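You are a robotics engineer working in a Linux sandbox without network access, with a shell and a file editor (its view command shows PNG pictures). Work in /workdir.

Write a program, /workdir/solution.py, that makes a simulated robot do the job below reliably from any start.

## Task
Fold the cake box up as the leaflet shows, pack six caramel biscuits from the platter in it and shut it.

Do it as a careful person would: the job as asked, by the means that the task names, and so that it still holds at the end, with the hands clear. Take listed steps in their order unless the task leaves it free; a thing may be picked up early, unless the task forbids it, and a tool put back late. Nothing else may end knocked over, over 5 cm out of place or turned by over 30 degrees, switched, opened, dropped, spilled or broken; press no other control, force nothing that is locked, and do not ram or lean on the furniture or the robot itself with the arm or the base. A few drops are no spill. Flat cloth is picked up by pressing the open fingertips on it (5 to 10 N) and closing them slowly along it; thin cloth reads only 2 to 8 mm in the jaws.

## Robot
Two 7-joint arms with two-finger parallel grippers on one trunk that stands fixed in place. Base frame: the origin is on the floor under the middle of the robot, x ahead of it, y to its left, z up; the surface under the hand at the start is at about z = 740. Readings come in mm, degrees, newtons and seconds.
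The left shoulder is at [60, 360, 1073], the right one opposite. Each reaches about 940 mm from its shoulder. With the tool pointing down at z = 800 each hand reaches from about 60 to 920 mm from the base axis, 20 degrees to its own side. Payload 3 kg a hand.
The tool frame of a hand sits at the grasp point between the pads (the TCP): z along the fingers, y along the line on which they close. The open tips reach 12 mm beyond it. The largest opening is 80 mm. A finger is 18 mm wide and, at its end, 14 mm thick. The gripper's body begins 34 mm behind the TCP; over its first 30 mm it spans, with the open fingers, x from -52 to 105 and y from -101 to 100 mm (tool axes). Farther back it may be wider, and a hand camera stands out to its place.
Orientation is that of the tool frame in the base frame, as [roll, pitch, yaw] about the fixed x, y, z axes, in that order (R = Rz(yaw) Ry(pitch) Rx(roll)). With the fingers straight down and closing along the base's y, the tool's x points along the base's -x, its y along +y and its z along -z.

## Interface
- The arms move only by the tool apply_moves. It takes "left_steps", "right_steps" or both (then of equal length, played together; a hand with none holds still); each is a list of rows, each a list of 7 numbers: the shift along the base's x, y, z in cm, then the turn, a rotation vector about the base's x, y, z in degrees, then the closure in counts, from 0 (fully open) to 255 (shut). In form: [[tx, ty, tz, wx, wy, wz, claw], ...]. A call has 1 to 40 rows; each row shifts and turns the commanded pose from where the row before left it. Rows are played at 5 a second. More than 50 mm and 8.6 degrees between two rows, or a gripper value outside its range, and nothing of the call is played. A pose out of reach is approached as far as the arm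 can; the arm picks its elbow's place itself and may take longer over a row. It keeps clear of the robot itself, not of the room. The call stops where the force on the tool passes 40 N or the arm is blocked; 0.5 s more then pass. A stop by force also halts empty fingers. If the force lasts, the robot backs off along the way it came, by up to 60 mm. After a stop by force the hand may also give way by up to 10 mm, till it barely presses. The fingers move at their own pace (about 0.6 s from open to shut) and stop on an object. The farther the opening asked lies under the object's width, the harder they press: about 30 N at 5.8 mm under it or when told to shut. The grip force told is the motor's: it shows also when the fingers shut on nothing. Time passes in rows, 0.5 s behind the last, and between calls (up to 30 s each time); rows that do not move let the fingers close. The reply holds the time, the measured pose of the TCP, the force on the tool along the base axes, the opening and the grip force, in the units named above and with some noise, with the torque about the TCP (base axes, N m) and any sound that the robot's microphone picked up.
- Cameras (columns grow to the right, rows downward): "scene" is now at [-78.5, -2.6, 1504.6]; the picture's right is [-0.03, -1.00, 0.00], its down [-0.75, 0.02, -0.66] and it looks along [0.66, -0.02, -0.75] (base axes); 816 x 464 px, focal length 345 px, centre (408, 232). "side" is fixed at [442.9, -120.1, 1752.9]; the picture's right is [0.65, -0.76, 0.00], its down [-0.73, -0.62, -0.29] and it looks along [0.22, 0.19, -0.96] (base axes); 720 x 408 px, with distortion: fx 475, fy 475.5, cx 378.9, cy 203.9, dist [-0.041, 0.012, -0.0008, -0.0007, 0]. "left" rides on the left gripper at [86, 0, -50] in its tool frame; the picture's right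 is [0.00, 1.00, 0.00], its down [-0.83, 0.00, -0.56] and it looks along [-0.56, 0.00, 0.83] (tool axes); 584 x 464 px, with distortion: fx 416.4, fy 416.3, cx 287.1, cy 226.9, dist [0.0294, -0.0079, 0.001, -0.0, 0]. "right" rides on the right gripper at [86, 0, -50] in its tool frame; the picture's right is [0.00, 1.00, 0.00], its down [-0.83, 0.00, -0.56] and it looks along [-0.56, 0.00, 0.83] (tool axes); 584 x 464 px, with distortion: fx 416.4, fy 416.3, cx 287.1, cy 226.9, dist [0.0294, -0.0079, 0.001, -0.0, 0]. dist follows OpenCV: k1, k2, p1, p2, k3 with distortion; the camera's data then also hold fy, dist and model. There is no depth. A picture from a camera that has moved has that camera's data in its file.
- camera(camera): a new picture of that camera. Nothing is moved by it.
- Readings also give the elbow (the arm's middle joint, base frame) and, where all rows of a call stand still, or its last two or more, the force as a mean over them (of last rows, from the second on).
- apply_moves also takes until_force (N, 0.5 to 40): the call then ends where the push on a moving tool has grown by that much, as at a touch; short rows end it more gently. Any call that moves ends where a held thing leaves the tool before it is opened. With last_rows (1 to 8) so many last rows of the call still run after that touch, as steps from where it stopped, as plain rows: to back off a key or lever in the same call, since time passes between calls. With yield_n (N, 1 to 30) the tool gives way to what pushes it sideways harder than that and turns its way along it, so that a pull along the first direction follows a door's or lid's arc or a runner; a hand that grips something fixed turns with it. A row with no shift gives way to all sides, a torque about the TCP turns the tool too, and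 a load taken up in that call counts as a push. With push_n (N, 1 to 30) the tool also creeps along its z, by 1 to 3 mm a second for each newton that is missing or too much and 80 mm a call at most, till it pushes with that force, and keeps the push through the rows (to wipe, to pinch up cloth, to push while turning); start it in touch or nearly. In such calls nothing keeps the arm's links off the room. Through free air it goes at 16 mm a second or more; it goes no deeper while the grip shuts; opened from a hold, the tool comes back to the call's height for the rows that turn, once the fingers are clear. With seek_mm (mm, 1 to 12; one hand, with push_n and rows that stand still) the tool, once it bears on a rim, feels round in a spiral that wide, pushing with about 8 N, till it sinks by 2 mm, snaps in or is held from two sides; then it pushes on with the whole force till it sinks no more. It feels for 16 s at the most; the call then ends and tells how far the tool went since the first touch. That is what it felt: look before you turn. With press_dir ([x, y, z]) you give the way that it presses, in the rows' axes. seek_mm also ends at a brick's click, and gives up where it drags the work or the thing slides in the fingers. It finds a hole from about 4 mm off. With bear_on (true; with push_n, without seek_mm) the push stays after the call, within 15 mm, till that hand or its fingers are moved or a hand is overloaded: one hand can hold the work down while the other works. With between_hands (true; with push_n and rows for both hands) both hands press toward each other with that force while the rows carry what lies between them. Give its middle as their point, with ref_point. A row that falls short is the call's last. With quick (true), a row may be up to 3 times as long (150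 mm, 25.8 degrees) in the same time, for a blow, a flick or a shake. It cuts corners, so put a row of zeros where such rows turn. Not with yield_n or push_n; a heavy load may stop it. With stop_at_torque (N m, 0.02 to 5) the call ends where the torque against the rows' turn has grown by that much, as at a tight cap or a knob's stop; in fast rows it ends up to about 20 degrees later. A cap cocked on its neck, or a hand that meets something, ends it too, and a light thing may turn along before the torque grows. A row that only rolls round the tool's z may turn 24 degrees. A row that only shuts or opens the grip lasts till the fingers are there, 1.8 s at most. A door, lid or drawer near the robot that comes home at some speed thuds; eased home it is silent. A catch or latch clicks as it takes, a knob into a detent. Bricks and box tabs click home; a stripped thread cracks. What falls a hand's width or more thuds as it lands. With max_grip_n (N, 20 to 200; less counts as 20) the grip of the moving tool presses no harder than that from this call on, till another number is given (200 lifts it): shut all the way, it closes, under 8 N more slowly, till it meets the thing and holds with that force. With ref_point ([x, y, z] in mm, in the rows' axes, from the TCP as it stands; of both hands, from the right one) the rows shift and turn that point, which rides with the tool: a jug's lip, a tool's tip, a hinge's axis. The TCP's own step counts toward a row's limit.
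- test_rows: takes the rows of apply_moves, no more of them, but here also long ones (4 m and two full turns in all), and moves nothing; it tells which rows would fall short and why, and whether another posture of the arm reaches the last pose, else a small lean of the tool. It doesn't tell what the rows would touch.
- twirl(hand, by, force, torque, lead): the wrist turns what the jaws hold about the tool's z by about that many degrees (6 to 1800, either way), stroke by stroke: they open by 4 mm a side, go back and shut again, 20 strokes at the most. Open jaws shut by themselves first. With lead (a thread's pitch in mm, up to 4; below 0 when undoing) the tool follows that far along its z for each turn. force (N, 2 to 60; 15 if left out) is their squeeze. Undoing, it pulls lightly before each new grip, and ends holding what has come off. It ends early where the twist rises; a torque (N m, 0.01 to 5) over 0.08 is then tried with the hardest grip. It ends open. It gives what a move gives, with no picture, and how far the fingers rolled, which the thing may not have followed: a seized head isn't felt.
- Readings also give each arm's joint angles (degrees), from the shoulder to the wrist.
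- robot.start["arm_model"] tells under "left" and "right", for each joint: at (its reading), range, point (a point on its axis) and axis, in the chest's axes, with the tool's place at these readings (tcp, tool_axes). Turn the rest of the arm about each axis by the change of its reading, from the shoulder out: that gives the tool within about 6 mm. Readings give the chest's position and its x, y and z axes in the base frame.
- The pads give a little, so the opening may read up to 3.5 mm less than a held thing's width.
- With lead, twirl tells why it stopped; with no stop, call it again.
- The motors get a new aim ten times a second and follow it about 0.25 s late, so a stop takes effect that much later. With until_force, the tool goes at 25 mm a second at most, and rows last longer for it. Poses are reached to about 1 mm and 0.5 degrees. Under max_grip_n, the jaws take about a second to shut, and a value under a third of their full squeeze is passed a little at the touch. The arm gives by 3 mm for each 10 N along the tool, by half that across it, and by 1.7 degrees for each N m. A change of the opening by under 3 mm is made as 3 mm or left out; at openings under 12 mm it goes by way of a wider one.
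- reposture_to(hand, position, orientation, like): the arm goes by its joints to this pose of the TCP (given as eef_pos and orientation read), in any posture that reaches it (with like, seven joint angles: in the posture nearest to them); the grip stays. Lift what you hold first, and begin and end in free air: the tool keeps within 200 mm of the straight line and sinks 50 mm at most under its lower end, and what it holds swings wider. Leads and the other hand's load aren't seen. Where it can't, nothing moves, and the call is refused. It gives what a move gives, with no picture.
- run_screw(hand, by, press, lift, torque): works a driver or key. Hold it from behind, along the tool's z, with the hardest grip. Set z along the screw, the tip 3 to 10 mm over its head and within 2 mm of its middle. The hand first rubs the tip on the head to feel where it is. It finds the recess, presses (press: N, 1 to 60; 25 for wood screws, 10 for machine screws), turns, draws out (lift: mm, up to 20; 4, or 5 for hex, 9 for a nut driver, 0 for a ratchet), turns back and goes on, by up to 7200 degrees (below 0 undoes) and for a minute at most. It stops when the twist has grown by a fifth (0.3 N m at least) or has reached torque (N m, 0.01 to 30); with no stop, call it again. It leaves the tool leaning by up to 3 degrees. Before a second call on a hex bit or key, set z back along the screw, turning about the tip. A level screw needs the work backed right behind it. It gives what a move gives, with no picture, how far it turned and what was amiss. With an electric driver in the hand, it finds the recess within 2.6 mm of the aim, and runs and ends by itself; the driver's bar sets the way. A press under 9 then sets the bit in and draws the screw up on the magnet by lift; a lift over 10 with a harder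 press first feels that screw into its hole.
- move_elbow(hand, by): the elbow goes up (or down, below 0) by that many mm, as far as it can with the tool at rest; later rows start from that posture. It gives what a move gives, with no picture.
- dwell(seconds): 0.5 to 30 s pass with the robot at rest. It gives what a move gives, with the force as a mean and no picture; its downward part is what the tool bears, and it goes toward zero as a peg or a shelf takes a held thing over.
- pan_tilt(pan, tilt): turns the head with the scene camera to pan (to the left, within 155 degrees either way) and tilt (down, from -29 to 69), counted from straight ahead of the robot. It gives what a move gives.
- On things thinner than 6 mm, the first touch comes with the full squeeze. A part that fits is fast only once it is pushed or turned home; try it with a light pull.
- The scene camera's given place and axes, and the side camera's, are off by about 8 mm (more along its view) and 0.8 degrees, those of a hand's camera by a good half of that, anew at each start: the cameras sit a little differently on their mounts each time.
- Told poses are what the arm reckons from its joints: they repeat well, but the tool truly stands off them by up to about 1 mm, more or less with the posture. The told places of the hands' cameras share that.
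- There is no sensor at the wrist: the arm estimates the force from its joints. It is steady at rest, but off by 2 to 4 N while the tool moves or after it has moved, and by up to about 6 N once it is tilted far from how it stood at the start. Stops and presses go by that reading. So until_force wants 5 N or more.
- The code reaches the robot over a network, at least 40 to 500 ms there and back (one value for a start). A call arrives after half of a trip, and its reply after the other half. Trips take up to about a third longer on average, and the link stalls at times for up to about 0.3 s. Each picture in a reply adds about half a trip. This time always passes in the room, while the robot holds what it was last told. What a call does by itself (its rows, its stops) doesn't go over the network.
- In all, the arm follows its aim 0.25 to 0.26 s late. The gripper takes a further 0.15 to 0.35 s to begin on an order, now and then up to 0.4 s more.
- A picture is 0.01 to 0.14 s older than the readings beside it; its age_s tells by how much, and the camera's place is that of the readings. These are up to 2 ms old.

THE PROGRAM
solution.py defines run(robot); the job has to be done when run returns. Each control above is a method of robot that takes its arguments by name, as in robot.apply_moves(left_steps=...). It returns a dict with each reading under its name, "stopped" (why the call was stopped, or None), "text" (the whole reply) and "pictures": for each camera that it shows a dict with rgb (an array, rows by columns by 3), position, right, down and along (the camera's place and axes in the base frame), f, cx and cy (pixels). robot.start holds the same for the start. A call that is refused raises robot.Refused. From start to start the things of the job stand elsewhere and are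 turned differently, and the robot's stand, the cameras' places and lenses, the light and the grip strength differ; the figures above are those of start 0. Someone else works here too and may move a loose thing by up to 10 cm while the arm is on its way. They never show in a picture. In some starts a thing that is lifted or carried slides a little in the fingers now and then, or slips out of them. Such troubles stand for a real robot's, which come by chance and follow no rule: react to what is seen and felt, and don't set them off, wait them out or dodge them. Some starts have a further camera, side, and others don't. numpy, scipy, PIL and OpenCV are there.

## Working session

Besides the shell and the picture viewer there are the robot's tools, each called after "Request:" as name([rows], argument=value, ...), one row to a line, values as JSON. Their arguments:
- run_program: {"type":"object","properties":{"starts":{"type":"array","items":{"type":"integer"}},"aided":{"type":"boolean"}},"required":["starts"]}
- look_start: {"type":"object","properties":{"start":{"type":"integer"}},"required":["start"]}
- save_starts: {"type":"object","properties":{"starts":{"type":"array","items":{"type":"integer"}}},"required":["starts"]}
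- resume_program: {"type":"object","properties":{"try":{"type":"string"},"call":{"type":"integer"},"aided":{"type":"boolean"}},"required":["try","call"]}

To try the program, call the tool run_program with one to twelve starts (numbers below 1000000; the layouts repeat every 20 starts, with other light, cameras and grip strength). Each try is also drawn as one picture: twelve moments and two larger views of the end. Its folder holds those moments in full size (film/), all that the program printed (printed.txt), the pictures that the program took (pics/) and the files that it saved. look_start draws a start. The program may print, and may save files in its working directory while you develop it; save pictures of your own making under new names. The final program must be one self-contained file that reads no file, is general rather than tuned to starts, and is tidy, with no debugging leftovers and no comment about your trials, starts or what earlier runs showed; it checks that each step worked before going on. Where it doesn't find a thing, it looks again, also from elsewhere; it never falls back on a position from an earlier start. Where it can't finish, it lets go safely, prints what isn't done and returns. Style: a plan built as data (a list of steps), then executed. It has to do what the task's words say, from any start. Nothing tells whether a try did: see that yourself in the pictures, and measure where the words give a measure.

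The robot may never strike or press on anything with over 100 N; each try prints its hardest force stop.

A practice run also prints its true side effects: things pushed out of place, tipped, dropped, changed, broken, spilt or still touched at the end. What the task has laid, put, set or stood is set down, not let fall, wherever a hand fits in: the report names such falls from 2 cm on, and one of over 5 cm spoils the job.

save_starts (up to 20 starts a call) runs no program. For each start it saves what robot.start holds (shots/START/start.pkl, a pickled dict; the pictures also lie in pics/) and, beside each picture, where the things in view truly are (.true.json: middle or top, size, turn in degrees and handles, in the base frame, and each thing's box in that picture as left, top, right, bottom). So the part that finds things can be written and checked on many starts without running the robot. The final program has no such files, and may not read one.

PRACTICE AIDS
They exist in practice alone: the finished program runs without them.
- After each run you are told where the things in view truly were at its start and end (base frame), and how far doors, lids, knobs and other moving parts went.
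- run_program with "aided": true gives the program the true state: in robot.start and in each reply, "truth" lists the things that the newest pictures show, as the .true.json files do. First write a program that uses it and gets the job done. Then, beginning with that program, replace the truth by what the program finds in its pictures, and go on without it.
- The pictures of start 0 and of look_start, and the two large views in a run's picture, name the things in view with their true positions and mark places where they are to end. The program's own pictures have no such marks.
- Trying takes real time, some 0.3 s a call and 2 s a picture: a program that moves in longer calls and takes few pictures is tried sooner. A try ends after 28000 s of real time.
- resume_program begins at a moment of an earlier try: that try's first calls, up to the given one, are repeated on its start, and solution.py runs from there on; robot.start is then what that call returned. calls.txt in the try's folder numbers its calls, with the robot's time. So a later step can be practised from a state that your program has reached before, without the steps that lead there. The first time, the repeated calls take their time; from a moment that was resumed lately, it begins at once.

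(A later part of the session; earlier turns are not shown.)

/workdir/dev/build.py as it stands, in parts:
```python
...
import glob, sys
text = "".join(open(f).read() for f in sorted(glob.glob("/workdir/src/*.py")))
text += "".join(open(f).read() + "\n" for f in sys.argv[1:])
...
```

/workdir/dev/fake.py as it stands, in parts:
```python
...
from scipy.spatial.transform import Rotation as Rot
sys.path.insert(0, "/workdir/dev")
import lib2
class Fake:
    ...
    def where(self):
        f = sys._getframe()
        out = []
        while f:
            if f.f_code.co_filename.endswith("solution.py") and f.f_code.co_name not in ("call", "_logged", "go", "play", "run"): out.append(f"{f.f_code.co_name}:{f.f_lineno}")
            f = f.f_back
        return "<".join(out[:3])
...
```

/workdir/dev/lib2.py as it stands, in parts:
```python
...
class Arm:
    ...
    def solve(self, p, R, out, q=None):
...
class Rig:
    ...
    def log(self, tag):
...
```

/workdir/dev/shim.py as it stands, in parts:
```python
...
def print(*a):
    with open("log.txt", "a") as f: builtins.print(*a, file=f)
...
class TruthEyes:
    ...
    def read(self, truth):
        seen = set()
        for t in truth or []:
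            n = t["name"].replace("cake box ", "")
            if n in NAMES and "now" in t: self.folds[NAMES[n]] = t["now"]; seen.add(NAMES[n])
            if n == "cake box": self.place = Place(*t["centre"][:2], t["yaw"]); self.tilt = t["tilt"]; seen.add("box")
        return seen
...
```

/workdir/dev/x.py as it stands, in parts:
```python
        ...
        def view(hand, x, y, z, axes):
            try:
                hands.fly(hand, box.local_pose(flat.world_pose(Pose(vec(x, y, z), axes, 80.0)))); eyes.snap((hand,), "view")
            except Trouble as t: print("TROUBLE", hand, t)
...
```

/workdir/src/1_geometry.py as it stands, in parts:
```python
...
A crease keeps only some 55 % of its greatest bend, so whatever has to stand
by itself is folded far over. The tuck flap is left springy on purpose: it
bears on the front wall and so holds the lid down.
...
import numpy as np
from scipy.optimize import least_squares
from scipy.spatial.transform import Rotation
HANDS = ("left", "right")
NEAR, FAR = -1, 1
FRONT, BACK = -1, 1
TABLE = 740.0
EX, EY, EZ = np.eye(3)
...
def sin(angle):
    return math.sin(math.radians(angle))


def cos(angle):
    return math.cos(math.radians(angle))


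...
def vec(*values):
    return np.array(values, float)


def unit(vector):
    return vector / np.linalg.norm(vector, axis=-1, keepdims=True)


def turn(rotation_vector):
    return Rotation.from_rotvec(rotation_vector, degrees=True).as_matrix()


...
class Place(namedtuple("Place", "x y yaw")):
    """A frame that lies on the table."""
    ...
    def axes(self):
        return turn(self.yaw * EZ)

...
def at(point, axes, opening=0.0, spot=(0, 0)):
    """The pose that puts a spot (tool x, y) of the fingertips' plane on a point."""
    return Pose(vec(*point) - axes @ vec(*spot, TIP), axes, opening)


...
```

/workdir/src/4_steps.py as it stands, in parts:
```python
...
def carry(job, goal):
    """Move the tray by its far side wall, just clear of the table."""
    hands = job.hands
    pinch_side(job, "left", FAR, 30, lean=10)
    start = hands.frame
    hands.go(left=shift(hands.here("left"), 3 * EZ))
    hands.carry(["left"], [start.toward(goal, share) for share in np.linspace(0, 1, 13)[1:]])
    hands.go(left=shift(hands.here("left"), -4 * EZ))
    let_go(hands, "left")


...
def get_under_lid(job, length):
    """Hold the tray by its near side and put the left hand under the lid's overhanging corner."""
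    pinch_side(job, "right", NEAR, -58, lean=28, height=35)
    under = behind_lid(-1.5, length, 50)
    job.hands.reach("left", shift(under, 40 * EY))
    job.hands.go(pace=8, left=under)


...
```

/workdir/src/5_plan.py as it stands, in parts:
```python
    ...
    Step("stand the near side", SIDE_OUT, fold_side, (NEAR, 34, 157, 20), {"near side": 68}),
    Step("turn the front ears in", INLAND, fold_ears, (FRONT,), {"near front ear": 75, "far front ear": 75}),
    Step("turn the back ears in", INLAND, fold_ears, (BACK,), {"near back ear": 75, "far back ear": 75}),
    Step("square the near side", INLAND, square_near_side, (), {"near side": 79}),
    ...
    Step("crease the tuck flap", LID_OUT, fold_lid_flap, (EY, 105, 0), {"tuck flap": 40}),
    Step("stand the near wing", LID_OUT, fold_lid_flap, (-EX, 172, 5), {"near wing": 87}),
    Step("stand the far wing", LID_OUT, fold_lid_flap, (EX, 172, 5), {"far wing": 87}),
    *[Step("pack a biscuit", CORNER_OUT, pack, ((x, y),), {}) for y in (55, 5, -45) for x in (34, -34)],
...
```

Request:
run_program(starts=[5,6,15,19,10,3], aided=true)

```text
start 5: the program crashed; ended at 0 s after 1 calls; force stops 0; side effects: none; picture: runs/045_start5/film.png
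truly, at the start (base frame, mm): cake box middle [629.0, 163.0, 741.0], turned 26.0 degrees; caramel biscuit middle [627.0, -209.0, 758.0], turned 125.0 degrees; cake box inside top [628.0, 165.0, 743.0], turned 26.0 degrees; caramel biscuit middle [621.0, -285.0, 758.0], turned 85.0 degrees; caramel biscuit middle [465.0, -272.0, 758.0], turned -115.0 degrees; caramel biscuit middle [543.0, -279.0, 758.0], turned 165.0 degrees; caramel biscuit middle [471.0, -197.0, 758.0], turned -75.0 degrees; caramel biscuit middle [549.0, -203.0, 758.0], turned -155.0 degrees; cake box left side middle [526.0, 114.0, 741.0], turned to 0.0 degrees (shut 90.0, open 0.0); platter middle [546.0, -241.0, 744.0], turned 85.0 degrees; cake box left front ear middle [579.0, 5.0, 741.0], turned to -0.0 degrees (shut 90.0, open 0.0); cake box left back ear middle [475.0, 221.0, 741.0], turned to 0.0 degrees (shut 90.0, open 0.0); cake box front wall middle [681.0, 56.0, 741.0], turned to -0.0 degrees (shut 90.0, open 0.0); cake box back wall middle [577.0, 271.0, 741.0], turned to -0.0 degrees (shut 90.0, open 0.0); cake box wall top middle [693.0, 31.0, 741.0], turned to -0.0 degrees (shut 90.0, open 0.0); cake box inner wall middle [705.0, 6.0, 741.0], turned to 0.0 degrees (shut 90.0, open 0.0)
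truly, at the end (base frame, mm): cake box middle [629.0, 163.0, 741.0], turned 26.0 degrees; caramel biscuit middle [627.0, -209.0, 758.0], turned 125.0 degrees; cake box inside top [628.0, 165.0, 743.0], turned 26.0 degrees; caramel biscuit middle [621.0, -285.0, 758.0], turned 85.0 degrees; caramel biscuit middle [465.0, -272.0, 758.0], turned -115.0 degrees; caramel biscuit middle [543.0, -279.0, 758.0], turned 165.0 degrees; caramel biscuit middle [471.0, -197.0, 758.0], turned -75.0 degrees; caramel biscuit middle [549.0, -203.0, 758.0], turned -155.0 degrees; cake box left side middle [526.0, 114.0, 741.0], turned to 0.0 degrees (shut 90.0, open 0.0); platter middle [546.0, -241.0, 744.0], turned 85.0 degrees; cake box left front ear middle [579.0, 5.0, 741.0], turned to -0.0 degrees (shut 90.0, open 0.0); cake box left back ear middle [475.0, 221.0, 741.0], turned to 0.0 degrees (shut 90.0, open 0.0); cake box front wall middle [681.0, 56.0, 741.0], turned to -0.0 degrees (shut 90.0, open 0.0); cake box back wall middle [577.0, 271.0, 741.0], turned to -0.0 degrees (shut 90.0, open 0.0); cake box wall top middle [693.0, 31.0, 741.0], turned to -0.0 degrees (shut 90.0, open 0.0); cake box inner wall middle [705.0, 6.0, 741.0], turned to 0.0 degrees (shut 90.0, open 0.0)
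truly, parts that move: cake box left side turns from 90 (shut) to 0 (open) degrees: 0 at the start, 0 to 0 on the way, 0 at the end; cake box left front ear turns from 90 (shut) to 0 (open) degrees: -0 at the start, -0 to -0 on the way, -0 at the end; cake box left back ear turns from 90 (shut) to 0 (open) degrees: 0 at the start, 0 to 0 on the way, 0 at the end; cake box front wall turns from 90 (shut) to 0 (open) degrees: -0 at the start, -0 to -0 on the way, -0 at the end; cake box back wall turns from 90 (shut) to 0 (open) degrees: -0 at the start, -0 to -0 on the way, -0 at the end; cake box wall top turns from 90 (shut) to 0 (open) degrees: -0 at the start, -0 to -0 on the way, -0 at the end; cake box inner wall turns from 90 (shut) to 0 (open) degrees: 0 at the start, 0 to 0 on the way, 0 at the end
Traceback (most recent call last):
  File "solution.py", line 241, in call
    self.readings = getattr(self.robot, control)(**arguments)
                    ~~~~~~~~~~~~~~~~~~~~~~~~~~~~^^^^^^^^^^^^^
Refused: it found no way there; nothing moved

The above exception was the direct cause of the following exception:

Traceback (most recent call last):
  File "solution.py", line 875, in run
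    job.survey()
    ~~~~~~~~~~^^
  File "solution.py", line 741, in survey
    hands.fly(hand, box.local_pose(view))
    ~~~~~~~~~^^^^^^^^^^^^^^^^^^^^^^^^^^^^
  File "solution.py", line 292, in fly
    self.call("reposture_to", hand=hand, position=goal.point.tolist(),
    ~~~~~~~~~^^^^^^^^^^^^^^^^^^^^^^^^^^^^^^^^^^^^^^^^^^^^^^^^^^^^^^^^^
  File "solution.py", line 780, in _logged
    try: _call(self, control, **arguments)
         ~~~~~^^^^^^^^^^^^^^^^^^^^^^^^^^^^
  File "solution.py", line 243, in call
    raise Trouble(f"a move was refused: {refusal}") from refusal
<run_path>.Trouble: a move was refused: it found no way there; nothing moved

start 6: the program ran to its end; ended at 39 s after 19 calls; force stops 0; side effects: none; picture: runs/045_start6/film.png
truly, at the start (base frame, mm): cake box middle [574.0, 10.0, 741.0], turned -28.0 degrees; caramel biscuit middle [700.0, -247.0, 758.0], turned -150.0 degrees; cake box inside top [574.0, 11.0, 743.0], turned -28.0 degrees; caramel biscuit middle [777.0, -324.0, 758.0], turned 90.0 degrees; caramel biscuit middle [622.0, -247.0, 758.0], turned -70.0 degrees; caramel biscuit middle [621.0, -323.0, 758.0], turned -110.0 degrees; caramel biscuit middle [778.0, -248.0, 758.0], turned 130.0 degrees; caramel biscuit middle [699.0, -323.0, 758.0], turned 170.0 degrees; cake box left side middle [473.0, 64.0, 741.0], turned to 0.0 degrees (shut 90.0, open 0.0); cake box left front ear middle [416.0, -43.0, 741.0], turned to -0.0 degrees (shut 90.0, open 0.0); cake box left back ear middle [529.0, 168.0, 741.0], turned to 0.0 degrees (shut 90.0, open 0.0); cake box front wall middle [517.0, -95.0, 741.0], turned to -0.0 degrees (shut 90.0, open 0.0); cake box back wall middle [630.0, 115.0, 741.0],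 turned to -0.0 degrees (shut 90.0, open 0.0); cake box wall top middle [504.0, -120.0, 741.0], turned to -0.0 degrees (shut 90.0, open 0.0); cake box inner wall middle [491.0, -144.0, 741.0], turned to 0.0 degrees (shut 90.0, open 0.0); cake box right side middle [674.0, -44.0, 741.0], turned to 0.0 degrees (shut 90.0, open 0.0)
truly, at the end (base frame, mm): cake box middle [574.0, 10.0, 741.0], turned -28.0 degrees; caramel biscuit middle [700.0, -247.0, 758.0], turned -150.0 degrees; cake box inside top [574.0, 11.0, 743.0], turned -28.0 degrees; caramel biscuit middle [777.0, -324.0, 758.0], turned 90.0 degrees; caramel biscuit middle [622.0, -247.0, 758.0], turned -70.0 degrees; caramel biscuit middle [621.0, -323.0, 758.0], turned -110.0 degrees; caramel biscuit middle [778.0, -248.0, 758.0], turned 130.0 degrees; caramel biscuit middle [699.0, -323.0, 758.0], turned 170.0 degrees; cake box front wall middle [517.0, -95.0, 741.0], turned to -0.0 degrees (shut 90.0, open 0.0); cake box wall top middle [504.0, -120.0, 741.0], turned to -0.0 degrees (shut 90.0, open 0.0); cake box inner wall middle [491.0, -144.0, 741.0], turned to 0.0 degrees (shut 90.0, open 0.0); cake box left front ear middle [416.0, -43.0, 741.0], turned to -0.0 degrees (shut 90.0, open 0.0); cake box left lid wing middle [593.0, 268.0, 741.0], turned to 0.0 degrees (shut 90.0, open 0.0); cake box right front ear middle [617.0, -150.0, 741.0], turned to -0.0 degrees (shut 90.0, open 0.0); cake box left side middle [473.0, 64.0, 741.0], turned to 0.0 degrees (shut 90.0, open 0.0); cake box lid flap middle [735.0, 312.0, 741.0], turned to 0.0 degrees (shut 90.0, open 0.0)
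truly, parts that move: cake box left side turns from 90 (shut) to 0 (open) degrees: 0 at the start, 0 to 0 on the way, 0 at the end; cake box left front ear turns from 90 (shut) to 0 (open) degrees: -0 at the start, -0 to -0 on the way, -0 at the end; cake box left back ear turns from 90 (shut) to 0 (open) degrees: 0 at the start, 0 to 0 on the way, 0 at the end; cake box front wall turns from 90 (shut) to 0 (open) degrees: -0 at the start, -0 to -0 on the way, -0 at the end; cake box back wall turns from 90 (shut) to 0 (open) degrees: -0 at the start, -0 to -0 on the way, -0 at the end; cake box wall top turns from 90 (shut) to 0 (open) degrees: -0 at the start, -0 to -0 on the way, -0 at the end; cake box inner wall turns from 90 (shut) to 0 (open) degrees: 0 at the start, 0 to 0 on the way, 0 at the end; cake box right side turns from 90 (shut) to 0 (open) degrees: 0 at the start, 0 to 0 on the way, 0 at the end

start 15: the program ran to its end; ended at 47 s after 19 calls; force stops 0; side effects: none; picture: runs/045_start15/film.png
truly, at the start (base frame, mm): cake box middle [552.0, 170.0, 741.0], turned 6.0 degrees; caramel biscuit middle [667.0, -202.0, 758.0], turned 50.0 degrees; cake box inside top [552.0, 171.0, 743.0], turned 6.0 degrees; caramel biscuit middle [494.0, -220.0, 758.0], turned -70.0 degrees; caramel biscuit middle [641.0, -273.0, 758.0], turned 90.0 degrees; caramel biscuit middle [520.0, -149.0, 758.0], turned -110.0 degrees; caramel biscuit middle [593.0, -175.0, 758.0], turned -30.0 degrees; caramel biscuit middle [568.0, -247.0, 758.0], turned 10.0 degrees; cake box right side middle [665.0, 182.0, 741.0], turned to 0.0 degrees (shut 90.0, open 0.0); platter middle [581.0, -211.0, 744.0], turned -110.0 degrees; cake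 box right front ear middle [678.0, 62.0, 741.0], turned to -0.0 degrees (shut 90.0, open 0.0); cake box right back ear middle [652.0, 300.0, 741.0], turned to 0.0 degrees (shut 90.0, open 0.0); cake box leaflet middle [938.0, 119.0, 873.0], turned -101.0 degrees; cake box front wall middle [565.0, 51.0, 741.0], turned to -0.0 degrees (shut 90.0, open 0.0); cake box back wall middle [539.0, 288.0, 741.0], turned to -0.0 degrees (shut 90.0, open 0.0); cake box wall top middle [568.0, 23.0, 741.0], turned to -0.0 degrees (shut 90.0, open 0.0)
truly, at the end (base frame, mm): cake box middle [552.0, 170.0, 741.0], turned 6.0 degrees; caramel biscuit middle [667.0, -202.0, 758.0], turned 50.0 degrees; cake box inside top [552.0, 171.0, 743.0], turned 6.0 degrees; caramel biscuit middle [494.0, -220.0, 758.0], turned -70.0 degrees; caramel biscuit middle [641.0, -273.0, 758.0], turned 90.0 degrees; caramel biscuit middle [520.0, -149.0, 758.0], turned -110.0 degrees; caramel biscuit middle [593.0, -175.0, 758.0], turned -30.0 degrees; caramel biscuit middle [568.0, -247.0, 758.0], turned 10.0 degrees; cake box left front ear middle [452.0, 37.0, 741.0], turned to -0.0 degrees (shut 90.0, open 0.0); cake box left side middle [438.0, 157.0, 741.0], turned to 0.0 degrees (shut 90.0, open 0.0); cake box lid flap middle [515.0, 510.0, 741.0], turned to 0.0 degrees (shut 90.0, open 0.0); cake box front wall middle [565.0, 51.0, 741.0], turned to -0.0 degrees (shut 90.0, open 0.0); cake box wall top middle [568.0, 23.0, 741.0], turned to -0.0 degrees (shut 90.0, open 0.0); cake box lid middle [527.0, 401.0, 741.0], turned to 0.0 degrees (shut 90.0, open 0.0); cake box inner wall middle [571.0, -4.0, 741.0], turned to 0.0 degrees (shut 90.0, open 0.0); cake box right lid wing middle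 [630.0, 416.0, 741.0], turned to 0.0 degrees (shut 90.0, open 0.0)
truly, parts that move: cake box right side turns from 90 (shut) to 0 (open) degrees: 0 at the start, 0 to 0 on the way, 0 at the end; cake box right front ear turns from 90 (shut) to 0 (open) degrees: -0 at the start, -0 to -0 on the way, -0 at the end; cake box right back ear turns from 90 (shut) to 0 (open) degrees: 0 at the start, 0 to 0 on the way, 0 at the end; cake box front wall turns from 90 (shut) to 0 (open) degrees: -0 at the start, -0 to -0 on the way, -0 at the end; cake box back wall turns from 90 (shut) to 0 (open) degrees: -0 at the start, -0 to -0 on the way, -0 at the end; cake box wall top turns from 90 (shut) to 0 (open) degrees: -0 at the start, -0 to -0 on the way, -0 at the end; cake box inner wall turns from 90 (shut) to 0 (open) degrees: 0 at the start, 0 to 0 on the way, 0 at the end; cake box left front ear turns from 90 (shut) to 0 (open) degrees: -0 at the start, -0 to -0 on the way, -0 at the end

start 19: the program crashed; ended at 0 s after 1 calls; force stops 0; side effects: none; picture: runs/045_start19/film.png
truly, at the start (base frame, mm): cake box middle [625.0, 242.0, 741.0], turned 4.0 degrees; caramel biscuit middle [679.0, -56.0, 758.0], turned 78.0 degrees; cake box inside top [625.0, 244.0, 743.0], turned 4.0 degrees; caramel biscuit middle [601.0, -66.0, 758.0], turned -2.0 degrees; caramel biscuit middle [689.0, -131.0, 758.0], turned 118.0 degrees; caramel biscuit middle [534.0, -152.0, 758.0], turned -42.0 degrees; caramel biscuit middle [524.0, -77.0, 758.0], turned -82.0 degrees; caramel biscuit middle [611.0, -142.0, 758.0], turned 38.0 degrees; cake box front wall middle [634.0, 123.0, 741.0], turned to -0.0 degrees (shut 90.0, open 0.0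); cake box right side middle [739.0, 251.0, 741.0], turned to 0.0 degrees (shut 90.0, open 0.0); cake box right front ear middle [748.0, 131.0, 741.0], turned to -0.0 degrees (shut 90.0, open 0.0); cake box wall top middle [636.0, 96.0, 741.0], turned to -0.0 degrees (shut 90.0, open 0.0); cake box inner wall middle [638.0, 68.0, 741.0], turned to 0.0 degrees (shut 90.0, open 0.0); cake box left side middle [511.0, 234.0, 741.0], turned to 0.0 degrees (shut 90.0, open 0.0); cake box leaflet middle [929.0, 221.0, 873.0], turned -85.0 degrees; cake box back wall middle [616.0, 361.0, 741.0], turned to -0.0 degrees (shut 90.0, open 0.0)
truly, at the end (base frame, mm): cake box middle [625.0, 242.0, 741.0], turned 4.0 degrees; caramel biscuit middle [679.0, -56.0, 758.0], turned 78.0 degrees; cake box inside top [625.0, 244.0, 743.0], turned 4.0 degrees; caramel biscuit middle [601.0, -66.0, 758.0], turned -2.0 degrees; caramel biscuit middle [689.0, -131.0, 758.0], turned 118.0 degrees; caramel biscuit middle [534.0, -152.0, 758.0], turned -42.0 degrees; caramel biscuit middle [524.0, -77.0, 758.0], turned -82.0 degrees; caramel biscuit middle [611.0, -142.0, 758.0], turned 38.0 degrees; cake box front wall middle [634.0, 123.0, 741.0], turned to -0.0 degrees (shut 90.0, open 0.0); cake box right side middle [739.0, 251.0, 741.0], turned to 0.0 degrees (shut 90.0, open 0.0); cake box wall top middle [636.0, 96.0, 741.0], turned to -0.0 degrees (shut 90.0, open 0.0); cake box right front ear middle [748.0, 131.0, 741.0], turned to -0.0 degrees (shut 90.0, open 0.0); cake box inner wall middle [638.0, 68.0, 741.0], turned to 0.0 degrees (shut 90.0, open 0.0); cake box left side middle [511.0, 234.0, 741.0], turned to 0.0 degrees (shut 90.0, open 0.0); cake box leaflet middle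 [929.0, 221.0, 873.0], turned -85.0 degrees; cake box back wall middle [616.0, 361.0, 741.0], turned to -0.0 degrees (shut 90.0, open 0.0)
truly, parts that move: cake box front wall turns from 90 (shut) to 0 (open) degrees: -0 at the start, -0 to -0 on the way, -0 at the end; cake box right side turns from 90 (shut) to 0 (open) degrees: 0 at the start, 0 to 0 on the way, 0 at the end; cake box right front ear turns from 90 (shut) to 0 (open) degrees: -0 at the start, -0 to -0 on the way, -0 at the end; cake box wall top turns from 90 (shut) to 0 (open) degrees: -0 at the start, -0 to -0 on the way, -0 at the end; cake box inner wall turns from 90 (shut) to 0 (open) degrees: 0 at the start, 0 to 0 on the way, 0 at the end; cake box left side turns from 90 (shut) to 0 (open) degrees: 0 at the start, 0 to 0 on the way, 0 at the end; cake box back wall turns from 90 (shut) to 0 (open) degrees: -0 at the start, -0 to -0 on the way, -0 at the end
Traceback (most recent call last):
  File "solution.py", line 241, in call
    self.readings = getattr(self.robot, control)(**arguments)
                    ~~~~~~~~~~~~~~~~~~~~~~~~~~~~^^^^^^^^^^^^^
Refused: it found no way there; nothing moved

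The above exception was the direct cause of the following exception:

Traceback (most recent call last):
  File "solution.py", line 875, in run
    job.survey()
    ~~~~~~~~~~^^
  File "solution.py", line 741, in survey
    hands.fly(hand, box.local_pose(view))
    ~~~~~~~~~^^^^^^^^^^^^^^^^^^^^^^^^^^^^
  File "solution.py", line 292, in fly
    self.call("reposture_to", hand=hand, position=goal.point.tolist(),
    ~~~~~~~~~^^^^^^^^^^^^^^^^^^^^^^^^^^^^^^^^^^^^^^^^^^^^^^^^^^^^^^^^^
  File "solution.py", line 780, in _logged
    try: _call(self, control, **arguments)
         ~~~~~^^^^^^^^^^^^^^^^^^^^^^^^^^^^
  File "solution.py", line 243, in call
    raise Trouble(f"a move was refused: {refusal}") from refusal
<run_path>.Trouble: a move was refused: it found no way there; nothing moved

start 10: the program crashed; ended at 0 s after 1 calls; force stops 0; side effects: none; picture: runs/045_start10/film.png
truly, at the start (base frame, mm): cake box middle [550.0, 149.0, 741.0], turned -21.0 degrees; caramel biscuit middle [594.0, -169.0, 758.0], turned -7.0 degrees; cake box inside top [550.0, 151.0, 743.0], turned -21.0 degrees; caramel biscuit middle [676.0, -241.0, 758.0], turned 113.0 degrees; caramel biscuit middle [598.0, -245.0, 758.0], turned 33.0 degrees; caramel biscuit middle [520.0, -250.0, 758.0], turned -47.0 degrees; caramel biscuit middle [672.0, -165.0, 758.0], turned 73.0 degrees; caramel biscuit middle [516.0, -174.0, 758.0], turned -87.0 degrees; cake box front wall middle [507.0, 38.0, 741.0], turned to -0.0 degrees (shut 90.0, open 0.0); cake box wall top middle [497.0, 12.0, 741.0], turned to -0.0 degrees (shut 90.0, open 0.0); cake box left front ear middle [400.0, 77.0, 741.0], turned to -0.0 degrees (shut 90.0, open 0.0); cake box inner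 wall middle [488.0, -14.0, 741.0], turned to 0.0 degrees (shut 90.0, open 0.0); cake box left side middle [443.0, 190.0, 741.0], turned to 0.0 degrees (shut 90.0, open 0.0); cake box right front ear middle [613.0, -4.0, 741.0], turned to -0.0 degrees (shut 90.0, open 0.0); cake box right side middle [656.0, 109.0, 741.0], turned to 0.0 degrees (shut 90.0, open 0.0); cake box back wall middle [592.0, 261.0, 741.0], turned to -0.0 degrees (shut 90.0, open 0.0)
truly, at the end (base frame, mm): cake box middle [550.0, 149.0, 741.0], turned -21.0 degrees; caramel biscuit middle [594.0, -169.0, 758.0], turned -7.0 degrees; cake box inside top [550.0, 151.0, 743.0], turned -21.0 degrees; caramel biscuit middle [676.0, -241.0, 758.0], turned 113.0 degrees; caramel biscuit middle [598.0, -245.0, 758.0], turned 33.0 degrees; caramel biscuit middle [520.0, -250.0, 758.0], turned -47.0 degrees; caramel biscuit middle [672.0, -165.0, 758.0], turned 73.0 degrees; caramel biscuit middle [516.0, -174.0, 758.0], turned -87.0 degrees; cake box front wall middle [507.0, 38.0, 741.0], turned to -0.0 degrees (shut 90.0, open 0.0); cake box wall top middle [497.0, 12.0, 741.0], turned to -0.0 degrees (shut 90.0, open 0.0); cake box left front ear middle [400.0, 77.0, 741.0], turned to -0.0 degrees (shut 90.0, open 0.0); cake box inner wall middle [488.0, -14.0, 741.0], turned to 0.0 degrees (shut 90.0, open 0.0); cake box left side middle [443.0, 190.0, 741.0], turned to 0.0 degrees (shut 90.0, open 0.0); cake box right front ear middle [613.0, -4.0, 741.0], turned to -0.0 degrees (shut 90.0, open 0.0); cake box right side middle [656.0, 109.0, 741.0], turned to 0.0 degrees (shut 90.0, open 0.0); cake box back wall middle [592.0, 261.0, 741.0], turned to -0.0 degrees (shut 90.0, open 0.0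)
truly, parts that move: cake box front wall turns from 90 (shut) to 0 (open) degrees: -0 at the start, -0 to -0 on the way, -0 at the end; cake box wall top turns from 90 (shut) to 0 (open) degrees: -0 at the start, -0 to -0 on the way, -0 at the end; cake box left front ear turns from 90 (shut) to 0 (open) degrees: -0 at the start, -0 to -0 on the way, -0 at the end; cake box inner wall turns from 90 (shut) to 0 (open) degrees: 0 at the start, 0 to 0 on the way, 0 at the end; cake box left side turns from 90 (shut) to 0 (open) degrees: 0 at the start, 0 to 0 on the way, 0 at the end; cake box right front ear turns from 90 (shut) to 0 (open) degrees: -0 at the start, -0 to -0 on the way, -0 at the end; cake box right side turns from 90 (shut) to 0 (open) degrees: 0 at the start, 0 to 0 on the way, 0 at the end; cake box back wall turns from 90 (shut) to 0 (open) degrees: -0 at the start, -0 to -0 on the way, -0 at the end
Traceback (most recent call last):
  File "solution.py", line 241, in call
    self.readings = getattr(self.robot, control)(**arguments)
                    ~~~~~~~~~~~~~~~~~~~~~~~~~~~~^^^^^^^^^^^^^
Refused: it found no way there; nothing moved

The above exception was the direct cause of the following exception:

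Traceback (most recent call last):
  File "solution.py", line 875, in run
    job.survey()
    ~~~~~~~~~~^^
  File "solution.py", line 741, in survey
    hands.fly(hand, box.local_pose(view))
    ~~~~~~~~~^^^^^^^^^^^^^^^^^^^^^^^^^^^^
  File "solution.py", line 292, in fly
    self.call("reposture_to", hand=hand, position=goal.point.tolist(),
    ~~~~~~~~~^^^^^^^^^^^^^^^^^^^^^^^^^^^^^^^^^^^^^^^^^^^^^^^^^^^^^^^^^
  File "solution.py", line 780, in _logged
    try: _call(self, control, **arguments)
         ~~~~~^^^^^^^^^^^^^^^^^^^^^^^^^^^^
  File "solution.py", line 243, in call
    raise Trouble(f"a move was refused: {refusal}") from refusal
<run_path>.Trouble: a move was refused: it found no way there; nothing moved

start 3: the program crashed; ended at 0 s after 1 calls; force stops 0; side effects: none; picture: runs/045_start3/film.png
truly, at the start (base frame, mm): cake box middle [619.0, 153.0, 741.0], turned 12.0 degrees; caramel biscuit middle [577.0, -248.0, 758.0], turned 140.0 degrees; cake box inside top [618.0, 155.0, 743.0], turned 12.0 degrees; caramel biscuit middle [550.0, -175.0, 758.0], turned -140.0 degrees; caramel biscuit middle [479.0, -201.0, 758.0], turned 180.0 degrees; caramel biscuit middle [603.0, -322.0, 758.0], turned 60.0 degrees; caramel biscuit middle [505.0, -274.0, 758.0], turned 100.0 degrees; caramel biscuit middle [531.0, -348.0, 758.0], turned 20.0 degrees; platter middle [541.0, -261.0, 744.0], turned 20.0 degrees; cake box left side middle [507.0, 130.0, 741.0], turned to 0.0 degrees (shut 90.0, open 0.0); cake box front wall middle [643.0, 36.0, 741.0], turned to -0.0 degrees (shut 90.0, open 0.0); cake box left front ear middle [531.0, 12.0, 741.0], turned to -0.0 degrees (shut 90.0, open 0.0); cake box back wall middle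 [595.0, 270.0, 741.0], turned to -0.0 degrees (shut 90.0, open 0.0); cake box wall top middle [648.0, 9.0, 741.0], turned to -0.0 degrees (shut 90.0, open 0.0); cake box left back ear middle [483.0, 246.0, 741.0], turned to 0.0 degrees (shut 90.0, open 0.0); cake box right side middle [731.0, 176.0, 741.0], turned to 0.0 degrees (shut 90.0, open 0.0)
truly, at the end (base frame, mm): cake box middle [619.0, 153.0, 741.0], turned 12.0 degrees; caramel biscuit middle [577.0, -248.0, 758.0], turned 140.0 degrees; cake box inside top [618.0, 155.0, 743.0], turned 12.0 degrees; caramel biscuit middle [550.0, -175.0, 758.0], turned -140.0 degrees; caramel biscuit middle [479.0, -201.0, 758.0], turned 180.0 degrees; caramel biscuit middle [603.0, -322.0, 758.0], turned 60.0 degrees; caramel biscuit middle [505.0, -274.0, 758.0], turned 100.0 degrees; caramel biscuit middle [531.0, -348.0, 758.0], turned 20.0 degrees; platter middle [541.0, -261.0, 744.0], turned 20.0 degrees; cake box left side middle [507.0, 130.0, 741.0], turned to 0.0 degrees (shut 90.0, open 0.0); cake box front wall middle [643.0, 36.0, 741.0], turned to -0.0 degrees (shut 90.0, open 0.0); cake box left front ear middle [531.0, 12.0, 741.0], turned to -0.0 degrees (shut 90.0, open 0.0); cake box back wall middle [595.0, 270.0, 741.0], turned to -0.0 degrees (shut 90.0, open 0.0); cake box wall top middle [648.0, 9.0, 741.0], turned to -0.0 degrees (shut 90.0, open 0.0); cake box left back ear middle [483.0, 246.0, 741.0], turned to 0.0 degrees (shut 90.0, open 0.0); cake box right side middle [731.0, 176.0, 741.0], turned to 0.0 degrees (shut 90.0, open 0.0)
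truly, parts that move: cake box left side turns from 90 (shut) to 0 (open) degrees: 0 at the start, 0 to 0 on the way, 0 at the end; cake box front wall turns from 90 (shut) to 0 (open) degrees: -0 at the start, -0 to -0 on the way, -0 at the end; cake box left front ear turns from 90 (shut) to 0 (open) degrees: -0 at the start, -0 to -0 on the way, -0 at the end; cake box back wall turns from 90 (shut) to 0 (open) degrees: -0 at the start, -0 to -0 on the way, -0 at the end; cake box wall top turns from 90 (shut) to 0 (open) degrees: -0 at the start, -0 to -0 on the way, -0 at the end; cake box left back ear turns from 90 (shut) to 0 (open) degrees: 0 at the start, 0 to 0 on the way, 0 at the end; cake box right side turns from 90 (shut) to 0 (open) degrees: 0 at the start, 0 to 0 on the way, 0 at the end
Traceback (most recent call last):
  File "solution.py", line 241, in call
    self.readings = getattr(self.robot, control)(**arguments)
                    ~~~~~~~~~~~~~~~~~~~~~~~~~~~~^^^^^^^^^^^^^
Refused: it found no way there; nothing moved

The above exception was the direct cause of the following exception:

Traceback (most recent call last):
  File "solution.py", line 875, in run
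    job.survey()
    ~~~~~~~~~~^^
  File "solution.py", line 741, in survey
    hands.fly(hand, box.local_pose(view))
    ~~~~~~~~~^^^^^^^^^^^^^^^^^^^^^^^^^^^^
  File "solution.py", line 292, in fly
    self.call("reposture_to", hand=hand, position=goal.point.tolist(),
    ~~~~~~~~~^^^^^^^^^^^^^^^^^^^^^^^^^^^^^^^^^^^^^^^^^^^^^^^^^^^^^^^^^
  File "solution.py", line 780, in _logged
    try: _call(self, control, **arguments)
         ~~~~~^^^^^^^^^^^^^^^^^^^^^^^^^^^^
  File "solution.py", line 243, in call
    raise Trouble(f"a move was refused: {refusal}") from refusal
<run_path>.Trouble: a move was refused: it found no way there; nothing moved
```

```bash
cd /workdir; ls -la --time-style=full-iso runs/04[5-9]*/log.txt runs/05*/log.txt; for r in runs/04[5-9]* runs/05*; do echo $r; cut -c1-200 $r/log.txt; done
```

```text
-rw-r--r-- 1 agent agent 32 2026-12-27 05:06:40.767707264 +0000 runs/045_start15/log.txt
-rw-r--r-- 1 agent agent 32 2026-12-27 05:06:40.188907438 +0000 runs/045_start6/log.txt
runs/045_start10
runs/045_start15
 survey [7] [552. 170.   6.]   
runs/045_start19
runs/045_start3
runs/045_start5
runs/045_start6
 survey [6] [574.  10. -28.]   
runs/05*ls: cannot access 'runs/05*/log.txt': No such file or directory
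cut: runs/045_start10/log.txt: No such file or directory
cut: runs/045_start19/log.txt: No such file or directory
cut: runs/045_start3/log.txt: No such file or directory
cut: runs/045_start5/log.txt: No such file or directory
cut: 'runs/05*/log.txt': No such file or directory
```

```bash
cd /workdir && cat > src/3a_blank.py <<'E'
# --------------------------------------------------------------------------
# The blank
# --------------------------------------------------------------------------

CARD = 3.0          # thickness
HINGE = CARD / 2    # height of the creases while the blank lies flat
SIDE = 89.4         # X of the side walls' creases
WALL = 94.6         # Y of the front and back walls' creases
HEIGHT = 51.0       # of the lid's crease once the back wall stands
LID = 177.4         # the lid's length
LID_SIDE = 84.5     # X of the wings' creases
LID_END = 321.5     # Y of the tuck flap's crease in the flat blank

# A panel is convex. It points `out` from its parent, and its crease lies `crease` mm out that way.
Panel = namedtuple("Panel", "parent out crease outline")


def cut_panels():
    def strip(half, first, last, last_half=None):
        return vec((-half, first), (half, first), (last_half or half, last), (-(last_half or half), last))

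    panels = {
        "base": Panel(None, EY, 0, strip(SIDE, -WALL, WALL)),
        "front wall": Panel("base", -EY, WALL, strip(90, -WALL, -143.4)),
        "wall top": Panel("front wall", -EY, 143.4, strip(85, -143.4, -150.4)),
        "inner wall": Panel("wall top", -EY, 150.4, strip(85, -150.4, -197.5)),
        "back wall": Panel("base", EY, WALL, strip(88.5, WALL, LID_END - LID)),
        "lid": Panel("back wall", EY, LID_END - LID, strip(LID_SIDE, LID_END - LID, LID_END)),
        "tuck flap": Panel("lid", EY, LID_END, strip(79, LID_END, 361.5, 67.5)),
    }
    wall = vec((SIDE, -91), (137.5, -91), (137.5, 91), (SIDE, 91))
    wing = vec((LID_SIDE, 150), (100, 153), (112.8, 161.7), (121.5, 174.7), (124.5, 190), (124.5, 298), (LID_SIDE, 313))
    for side, name in ((NEAR, "near"), (FAR, "far")):
        panels[name + " side"] = Panel("base", side * EX, SIDE, wall * (side, 1))
        panels[name + " wing"] = Panel("lid", side * EX, LID_SIDE, wing * (side, 1))
        for end, ear, tip in ((FRONT, " front ear", 150.5), (BACK, " back ear", 147)):
            outline = vec((91.5, 91), (135.5, 91), (135.5, tip - 20), (125.5, tip), (91.5, tip))
            panels[name + ear] = Panel(name + " side", end * EY, 91, outline * (side, end))
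    return panels


class Box:
    """The panels of the box, at some place and with their creases at some angles."""

    PANELS = cut_panels()
    NAMES = list(PANELS)
    SPACING = 6.0
    faces, rim = [], []
    for index, panel in enumerate(PANELS.values()):
        corners = np.column_stack([panel.outline, np.full(len(panel.outline), HINGE)])
        planes = [(*EZ, CARD), (*-EZ, 0)]
        for first, last in zip(corners, np.roll(corners, -1, 0)):
            along, count = unit(last - first), round(np.linalg.norm(last - first) / SPACING)
            out = np.cross(along, EZ) * np.sign(np.cross(along, EZ) @ (first - corners.mean(0)))
            planes.append((*out, out @ first))
            rim += [(index, *(first + (last - first) * (step + 0.5) / count), *along, *out) for step in range(count)]
        faces.append((planes * 2)[:9])
    faces, rim = np.array(faces), np.array(rim)
    owners = rim[:, 0].astype(int)
    hinges = np.array([panel.out * panel.crease + HINGE * EZ for panel in PANELS.values()])
    axles = np.array([np.cross(panel.out, EZ) for panel in PANELS.values()])

    def __init__(self, place, folds):
        self.place, self.folds = Place(*place), dict(folds)
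        self.axes = turn(self.axles * vec(*(folds.get(name, 0) for name in self.NAMES))[:, None])
        self.origins = self.hinges - np.einsum("pij,pj->pi", self.axes, self.hinges)
        self.axes[0], self.origins[0] = self.place.axes, self.place.origin
        for index, name in enumerate(self.NAMES[1:], 1):
            parent = self.NAMES.index(self.PANELS[name].parent)
            self.origins[index] = self.origins[parent] + self.axes[parent] @ self.origins[index]
            self.axes[index] = self.axes[parent] @ self.axes[index]
        self.points = self.origins[self.owners] + self.turned(self.rim[:, 1:4])

    def turned(self, vectors):
        return np.einsum("nij,nj->ni", self.axes[self.owners], vectors)

    def depth(self, eye, points):
        """How far beyond each point its ray from the eye first meets the card (inf if never)."""
        normals = np.einsum("pij,pkj->pki", self.axes, self.faces[..., :3])
        room = self.faces[..., 3] - np.einsum("pki,pi->pk", normals, eye - self.origins)
        closing = (normals @ unit(points - eye).T + 1e-9).astype(np.float32)
        length = room[..., None].astype(np.float32) / closing
        enter, leave = np.where(closing < 0, length, 0).max(1), np.where(closing > 0, length, np.inf).min(1)
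        return np.where(enter < leave, enter, np.inf).min(0) - np.linalg.norm(points - eye, axis=1)

    def edges(self, eye):
        """The panels' rims as the eye sees them: points, outward ways, and the gap to what lies behind."""
        out = unit(np.cross(self.turned(self.rim[:, 4:7]), self.points - eye))
        out *= np.sign((out * self.turned(self.rim[:, 7:])).sum(1))[:, None]
        normals = self.axes[self.owners, :, 2]
        points = self.points + normals * (CARD / 2 * np.sign((normals * out).sum(1)))[:, None]
        return points, out, np.minimum(self.depth(eye, points + 0.7 * out), self.depth(eye, points + 4 * out))


E
cat > src/3b_vision.py <<'E'
# --------------------------------------------------------------------------
# Seeing
# --------------------------------------------------------------------------

class Shot:
    """A picture. Its layers are looked up at points of the room, and are NaN where it shows nothing."""

    def __init__(self, picture, camera, opening=None):
        self.camera = camera
        self.told_eye = vec(*picture["position"])
        self.told_axes = np.column_stack([picture[name] for name in ("right", "down", "along")])
        self.focal, self.centre = vec(picture["f"], picture.get("fy", picture["f"])), vec(picture["cx"], picture["cy"])
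        self.lens = picture.get("dist", np.zeros(5))
        self.mount(np.zeros(6))
        logs = np.log(cv2.GaussianBlur(np.asarray(picture["rgb"], np.float32), (0, 0), 0.8) + 5)
        if opening is not None:
            rows, columns = np.indices(logs.shape[:2])
            logs[(rows > self.centre[1] + 112) & (np.abs(columns - self.centre[0]) > 2.1 * opening - 18)] = np.nan
        warmth = logs[..., 0] - logs[..., 2]
        self.light = logs.mean(2)
        self.warmth = warmth - np.nanpercentile(warmth, 4)     # 0 on the blue table, 0.8 on card
        self.card = np.clip((self.warmth - 0.65) / 0.15, -1, 1)

    def mount(self, error):
        """Allow for the camera's sitting off its told place, by a shift and a turn in its own axes."""
        self.eye, self.axes = self.told_eye + self.told_axes @ error[:3], self.told_axes @ turn(error[3:])

    def pixel_size(self, points):
        return np.abs((points - self.eye) @ self.axes[:, 2]) / self.focal[0]

    def pixels(self, points):
        x, y, z = np.moveaxis((points - self.eye) @ self.axes, -1, 0)
        x, y = (np.clip(value / np.maximum(z, 1), -2, 2) for value in (x, y))
        (k1, k2, p1, p2, k3), r2 = self.lens, x * x + y * y
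        gain = 1 + r2 * (k1 + r2 * (k2 + r2 * k3)) + 2 * (p1 * y + p2 * x)
        return np.stack([x * gain + p2 * r2, y * gain + p1 * r2], -1) * self.focal + self.centre

    def look(self, layer, points):
        columns, rows = np.moveaxis(self.pixels(points), -1, 0)
        return map_coordinates(layer, [rows, columns], order=1, cval=np.nan)

    def across(self, layer, points, out, offsets):
        """A layer's profiles across edges, at offsets given in pixels."""
        steps = out * self.pixel_size(points)[:, None]
        return self.look(layer, points[:, None] + steps[:, None] * np.asarray(offsets, float)[:, None])


def table_grid(centre, half, step, height=0.0):
    span = np.arange(-half, half + 0.01, step)
    return vec(*centre[:2], TABLE + height) + span[:, None, None] * EX + span[None, :, None] * EY


def search_box(shots, box, reach, yaws):
    """The box's likeliest place within reach: card inside its outline, and none outside."""
    step, half = 5.0, 450
    plans = [np.nan_to_num(shot.look(shot.card, table_grid(box.place, half + reach, step))).astype(np.float32)
             for shot in shots]
    best = (-np.inf, None)
    for yaw in box.place.yaw + yaws:
        score, turned = 0, Box(box.place._replace(yaw=yaw), box.folds)
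        for shot, plan in zip(shots, plans):
            points, out, gap = turned.edges(shot.eye)
            stencil = np.zeros((round(2 * half / step) + 1,) * 2, np.float32)
            for offset in (-14, -6, 6, 14):
                rays = (points + offset * out)[np.isinf(gap)] - shot.eye
                cells = shot.eye + rays * (TABLE - shot.eye[2]) / np.minimum(rays[:, 2:], -1) - box.place.origin
                cells = np.round((cells[:, :2] + half) / step).astype(int)
                np.add.at(stencil, tuple(cells[((cells >= 0) & (cells < len(stencil))).all(1)].T), -np.sign(offset))
            score = score + cv2.matchTemplate(plan, stencil, cv2.TM_CCORR)
        if score.max() > best[0]:
            x, y = step * vec(*np.unravel_index(score.argmax(), score.shape)) - reach + box.place[:2]
            best = (score.max(), Box((x, y, yaw), box.folds))
    return best[1]


def match_outline(shot, box, reach):
    """Where the box's outline really runs: for each of its points in view, how many pixels farther out."""
    points, out, gap = box.edges(shot.eye)
    offsets = np.arange(-reach - 2, reach + 2.1, 0.5)
    profiles = shot.across(shot.warmth, points, out, offsets)
    seen = np.flatnonzero(np.isinf(gap) & np.isfinite(profiles).all(1))
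    profiles = np.minimum(profiles[seen], 0.95)
    falls = (profiles[:, :-8] - profiles[:, 8:]) * (profiles[:, :-8] > 0.6)
    peak = falls.max(1, keepdims=True, initial=0)
    near_peak = np.abs(np.arange(falls.shape[1]) - falls.argmax(1)[:, None]) <= 4
    weights = np.maximum(0, falls - 0.7 * peak) * near_peak + 1e-9
    found = np.where(peak[:, 0] > 0.15, weights @ offsets[4:-4] / weights.sum(1), np.nan)
    return seen, points[seen], out[seen], found


def fit_box(shots, box, mounts, loose=(), calibrate=False):
    """Refine the box's place, some of its folds and, on request, the cameras' mounts.

    Also tells how many points of the outline were found where they belong, and how many were in view."""
    def unpack(values):
        for index, camera in enumerate(HANDS if calibrate else ()):
            mounts[camera] = values[len(values) - 12:].reshape(2, 6)[index]
        for shot in shots:
            shot.mount(mounts.get(shot.camera, np.zeros(6)))
        return Box(values[:3], {**box.folds, **dict(zip(loose, values[3:]))})

    def misfit(values):
        points = unpack(values).points
        return np.concatenate([((points[seen] + lift - shot.eye) @ shot.axes * planes).sum(1)
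                               for shot, (seen, lift, planes) in zip(shots, matches)])

    prior = vec(*box.place, *(box.folds[name] for name in loose), *[0] * 12 * calibrate)
    spread = vec(30, 30, 10, *[5] * len(loose), *[4, 4, 4, 0.5, 0.5, 0.5] * 2 * calibrate)
    values = prior.copy()
    for reach in (16, 10, 5, 3):
        now, matches = unpack(values), []
        for shot in shots:
            seen, points, out, found = match_outline(shot, now, reach)
            size = shot.pixel_size(points)
            rays = unit(points + out * (found * size)[:, None] - shot.eye)
            planes = (out - rays * (rays * out).sum(1)[:, None]) / size[:, None] @ shot.axes
            matches.append([part[np.isfinite(found)] for part in (seen, points - now.points[seen], planes)])
        errors = misfit(values)
        slopes = np.column_stack([(misfit(values + 0.01 * nudge) - errors) / 0.01 for nudge in np.eye(len(values))])
        change = np.zeros(len(values))
        for _ in range(6):
            weights = 0.25 / (1 + ((errors + slopes @ change) / (reach / 3)) ** 2)
            change = -np.linalg.solve(slopes.T * weights @ slopes + np.diag(spread ** -2),
                                      slopes.T * weights @ errors + (values - prior) / spread ** 2)
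        values = values + change
    box = unpack(values)
    found = np.concatenate([match_outline(shot, box, 4)[3] for shot in shots])
    return box, int((np.abs(found) < 2).sum()), len(found)


E
sed -i 's/^from scipy.optimize import least_squares/from scipy.ndimage import map_coordinates/' src/1_geometry.py
cat > dev/vt.py <<'E'
"""offline vision helpers"""
import sys, pickle, glob, time, numpy as np, cv2
sys.path.insert(0, "/workdir")
src = "".join(open(f).read() for f in sorted(glob.glob("/workdir/src/*.py")))
import types
S = types.ModuleType("S"); exec(compile(src, "S", "exec"), S.__dict__)
np.set_printoptions(precision=2, suppress=True, linewidth=200)
NAMES = {"left side": "near side", "right side": "far side", "left front ear": "near front ear", "right front ear": "far front ear",
         "left back ear": "near back ear", "right back ear": "far back ear", "front wall": "front wall", "wall top": "wall top", "inner wall": "inner wall",
         "back wall": "back wall", "lid": "lid", "lid flap": "tuck flap", "left lid wing": "near wing", "right lid wing": "far wing"}
def load(run): return pickle.load(open(sorted(glob.glob(f"/workdir/runs/{run}*/shots.pkl"))[0], "rb"))
def shot(rec):
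    tag, cam, pic, truth, r = rec
    s = S.Shot(pic, cam, r[cam + "_width"] if cam in S.HANDS else None); s.rgb = pic["rgb"]; s.tag = tag; return s
def truth(recs):
    place, folds, T = None, {}, {}
    for rec in recs:
        for t in rec[3] or []:
            n = t["name"].replace("cake box ", ""); T[n] = t
            if n in NAMES and "now" in t: folds[NAMES[n]] = t["now"]
            if n == "cake box": place = [*t["centre"][:2], t["yaw"]]
    if place is None: return None, folds
    # sharpen the place from the flat parts' centres and pivots
    A, B = [[0, 0]], [place[:2]]
    flat = lambda n: abs(folds.get(n, 9)) < 0.6
    for n, k, p, need in (("front wall", "pivot", (0, -94.6), []), ("back wall", "pivot", (0, 94.6), []), ("left side", "pivot", (-89.4, 0), []), ("right side", "pivot", (89.4, 0), []),
                          ("lid", "pivot", (0, 144.1), ["back wall"]), ("lid flap", "pivot", (0, 321.5), ["lid"]), ("wall top", "pivot", (0, -143.4), ["front wall"]), ("inner wall", "pivot", (0, -150.4), ["front wall"])):
        if n in T and k in T[n] and all(flat(m) for m in need) and T[n][k][2] < 744: A.append(p); B.append(T[n][k][:2])
    A, B = np.array(A, float), np.array(B, float)
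    if len(A) > 2:
        a, b = A - A.mean(0), B - B.mean(0); yaw = np.arctan2((a[:, 0] * b[:, 1] - a[:, 1] * b[:, 0]).sum(), (a * b).sum())
        R = np.array([[np.cos(yaw), -np.sin(yaw)], [np.sin(yaw), np.cos(yaw)]]); place = [*(B.mean(0) - R @ A.mean(0)), np.degrees(yaw)]
    return S.Place(*place), folds
def draw(s, box, k=2, found=True):
    im = cv2.resize(np.ascontiguousarray(s.rgb), None, fx=k, fy=k, interpolation=cv2.INTER_CUBIC)
    p, out, gap = box.edges(s.eye); q = (s.pixels(p) + 0.5) * k - 0.5
    for (u, v), g in zip(q, gap):
        if g > 6 and abs(u) < 5000 and abs(v) < 5000: cv2.circle(im, (int(round(u * 8)), int(round(v * 8))), 9, (0, 255, 0) if np.isinf(g) else (255, 0, 255), -1, cv2.LINE_AA, 3)
    return im
def sheet(ims, cols, name="v/fit.png"):
    H, W = ims[0].shape[:2]; ims = [cv2.resize(i, (W, H), interpolation=cv2.INTER_AREA) for i in ims]
    while len(ims) % cols: ims.append(ims[0] * 0)
    cv2.imwrite("/workdir/" + name, np.vstack([np.hstack(ims[i:i + cols]) for i in range(0, len(ims), cols)])[..., ::-1])
FLAT = {n: 0.0 for n in S.Box.NAMES[1:]}
E
cat > dev/t1.py <<'E'
from vt import *
for run in ("045_start6","045_start15"):
    R=load(run); print([(r[1]) for r in R]); tp,_=truth(R); print("truth",np.array(tp))
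    sh=[shot(r) for r in R if r[1]!="scene"]
    t=time.time(); b=S.search_box([shot(r) for r in R if r[1]=="scene"],S.Box((600,100,0),FLAT),300,np.arange(-180,180,4.)); print("search",np.array(b.place),time.time()-t)
    t=time.time(); b=S.search_box(sh[:2],b,60,np.arange(-6,7,2.)); print("search",np.array(b.place),time.time()-t)
    m={}
    t=time.time(); b,g,n=S.fit_box(sh[:4],b,m,calibrate=True); print(np.array(b.place)-tp,g,n,m,time.time()-t)
    for s in sh:
        c,g,n=S.fit_box([s],b,m); print("  ",s.camera,np.array(c.place)-tp,g,n)
    m={}
    b,g,n=S.fit_box(sh,b,m,calibrate=True); print(np.array(b.place)-tp,g,n,m)
sheet([draw(s,b,1.6) for s in sh[:4]],2)
E
cd dev && python3 t1.py
```

```text
Traceback (most recent call last):
  File "/workdir/dev/t1.py", line 1, in <module>
    from vt import *
  File "/workdir/dev/vt.py", line 6, in <module>
    S = types.ModuleType("S"); exec(compile(src, "S", "exec"), S.__dict__)
                               ~~~~^^^^^^^^^^^^^^^^^^^^^^^^^^^^^^^^^^^^^^^
  File "S", line 385, in <module>
  File "S", line 399, in Box
NameError: name 'index' is not defined
```

View /workdir/v/fit.png

```text
The path /workdir/v/fit.png does not exist. Please provide a valid path.
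```

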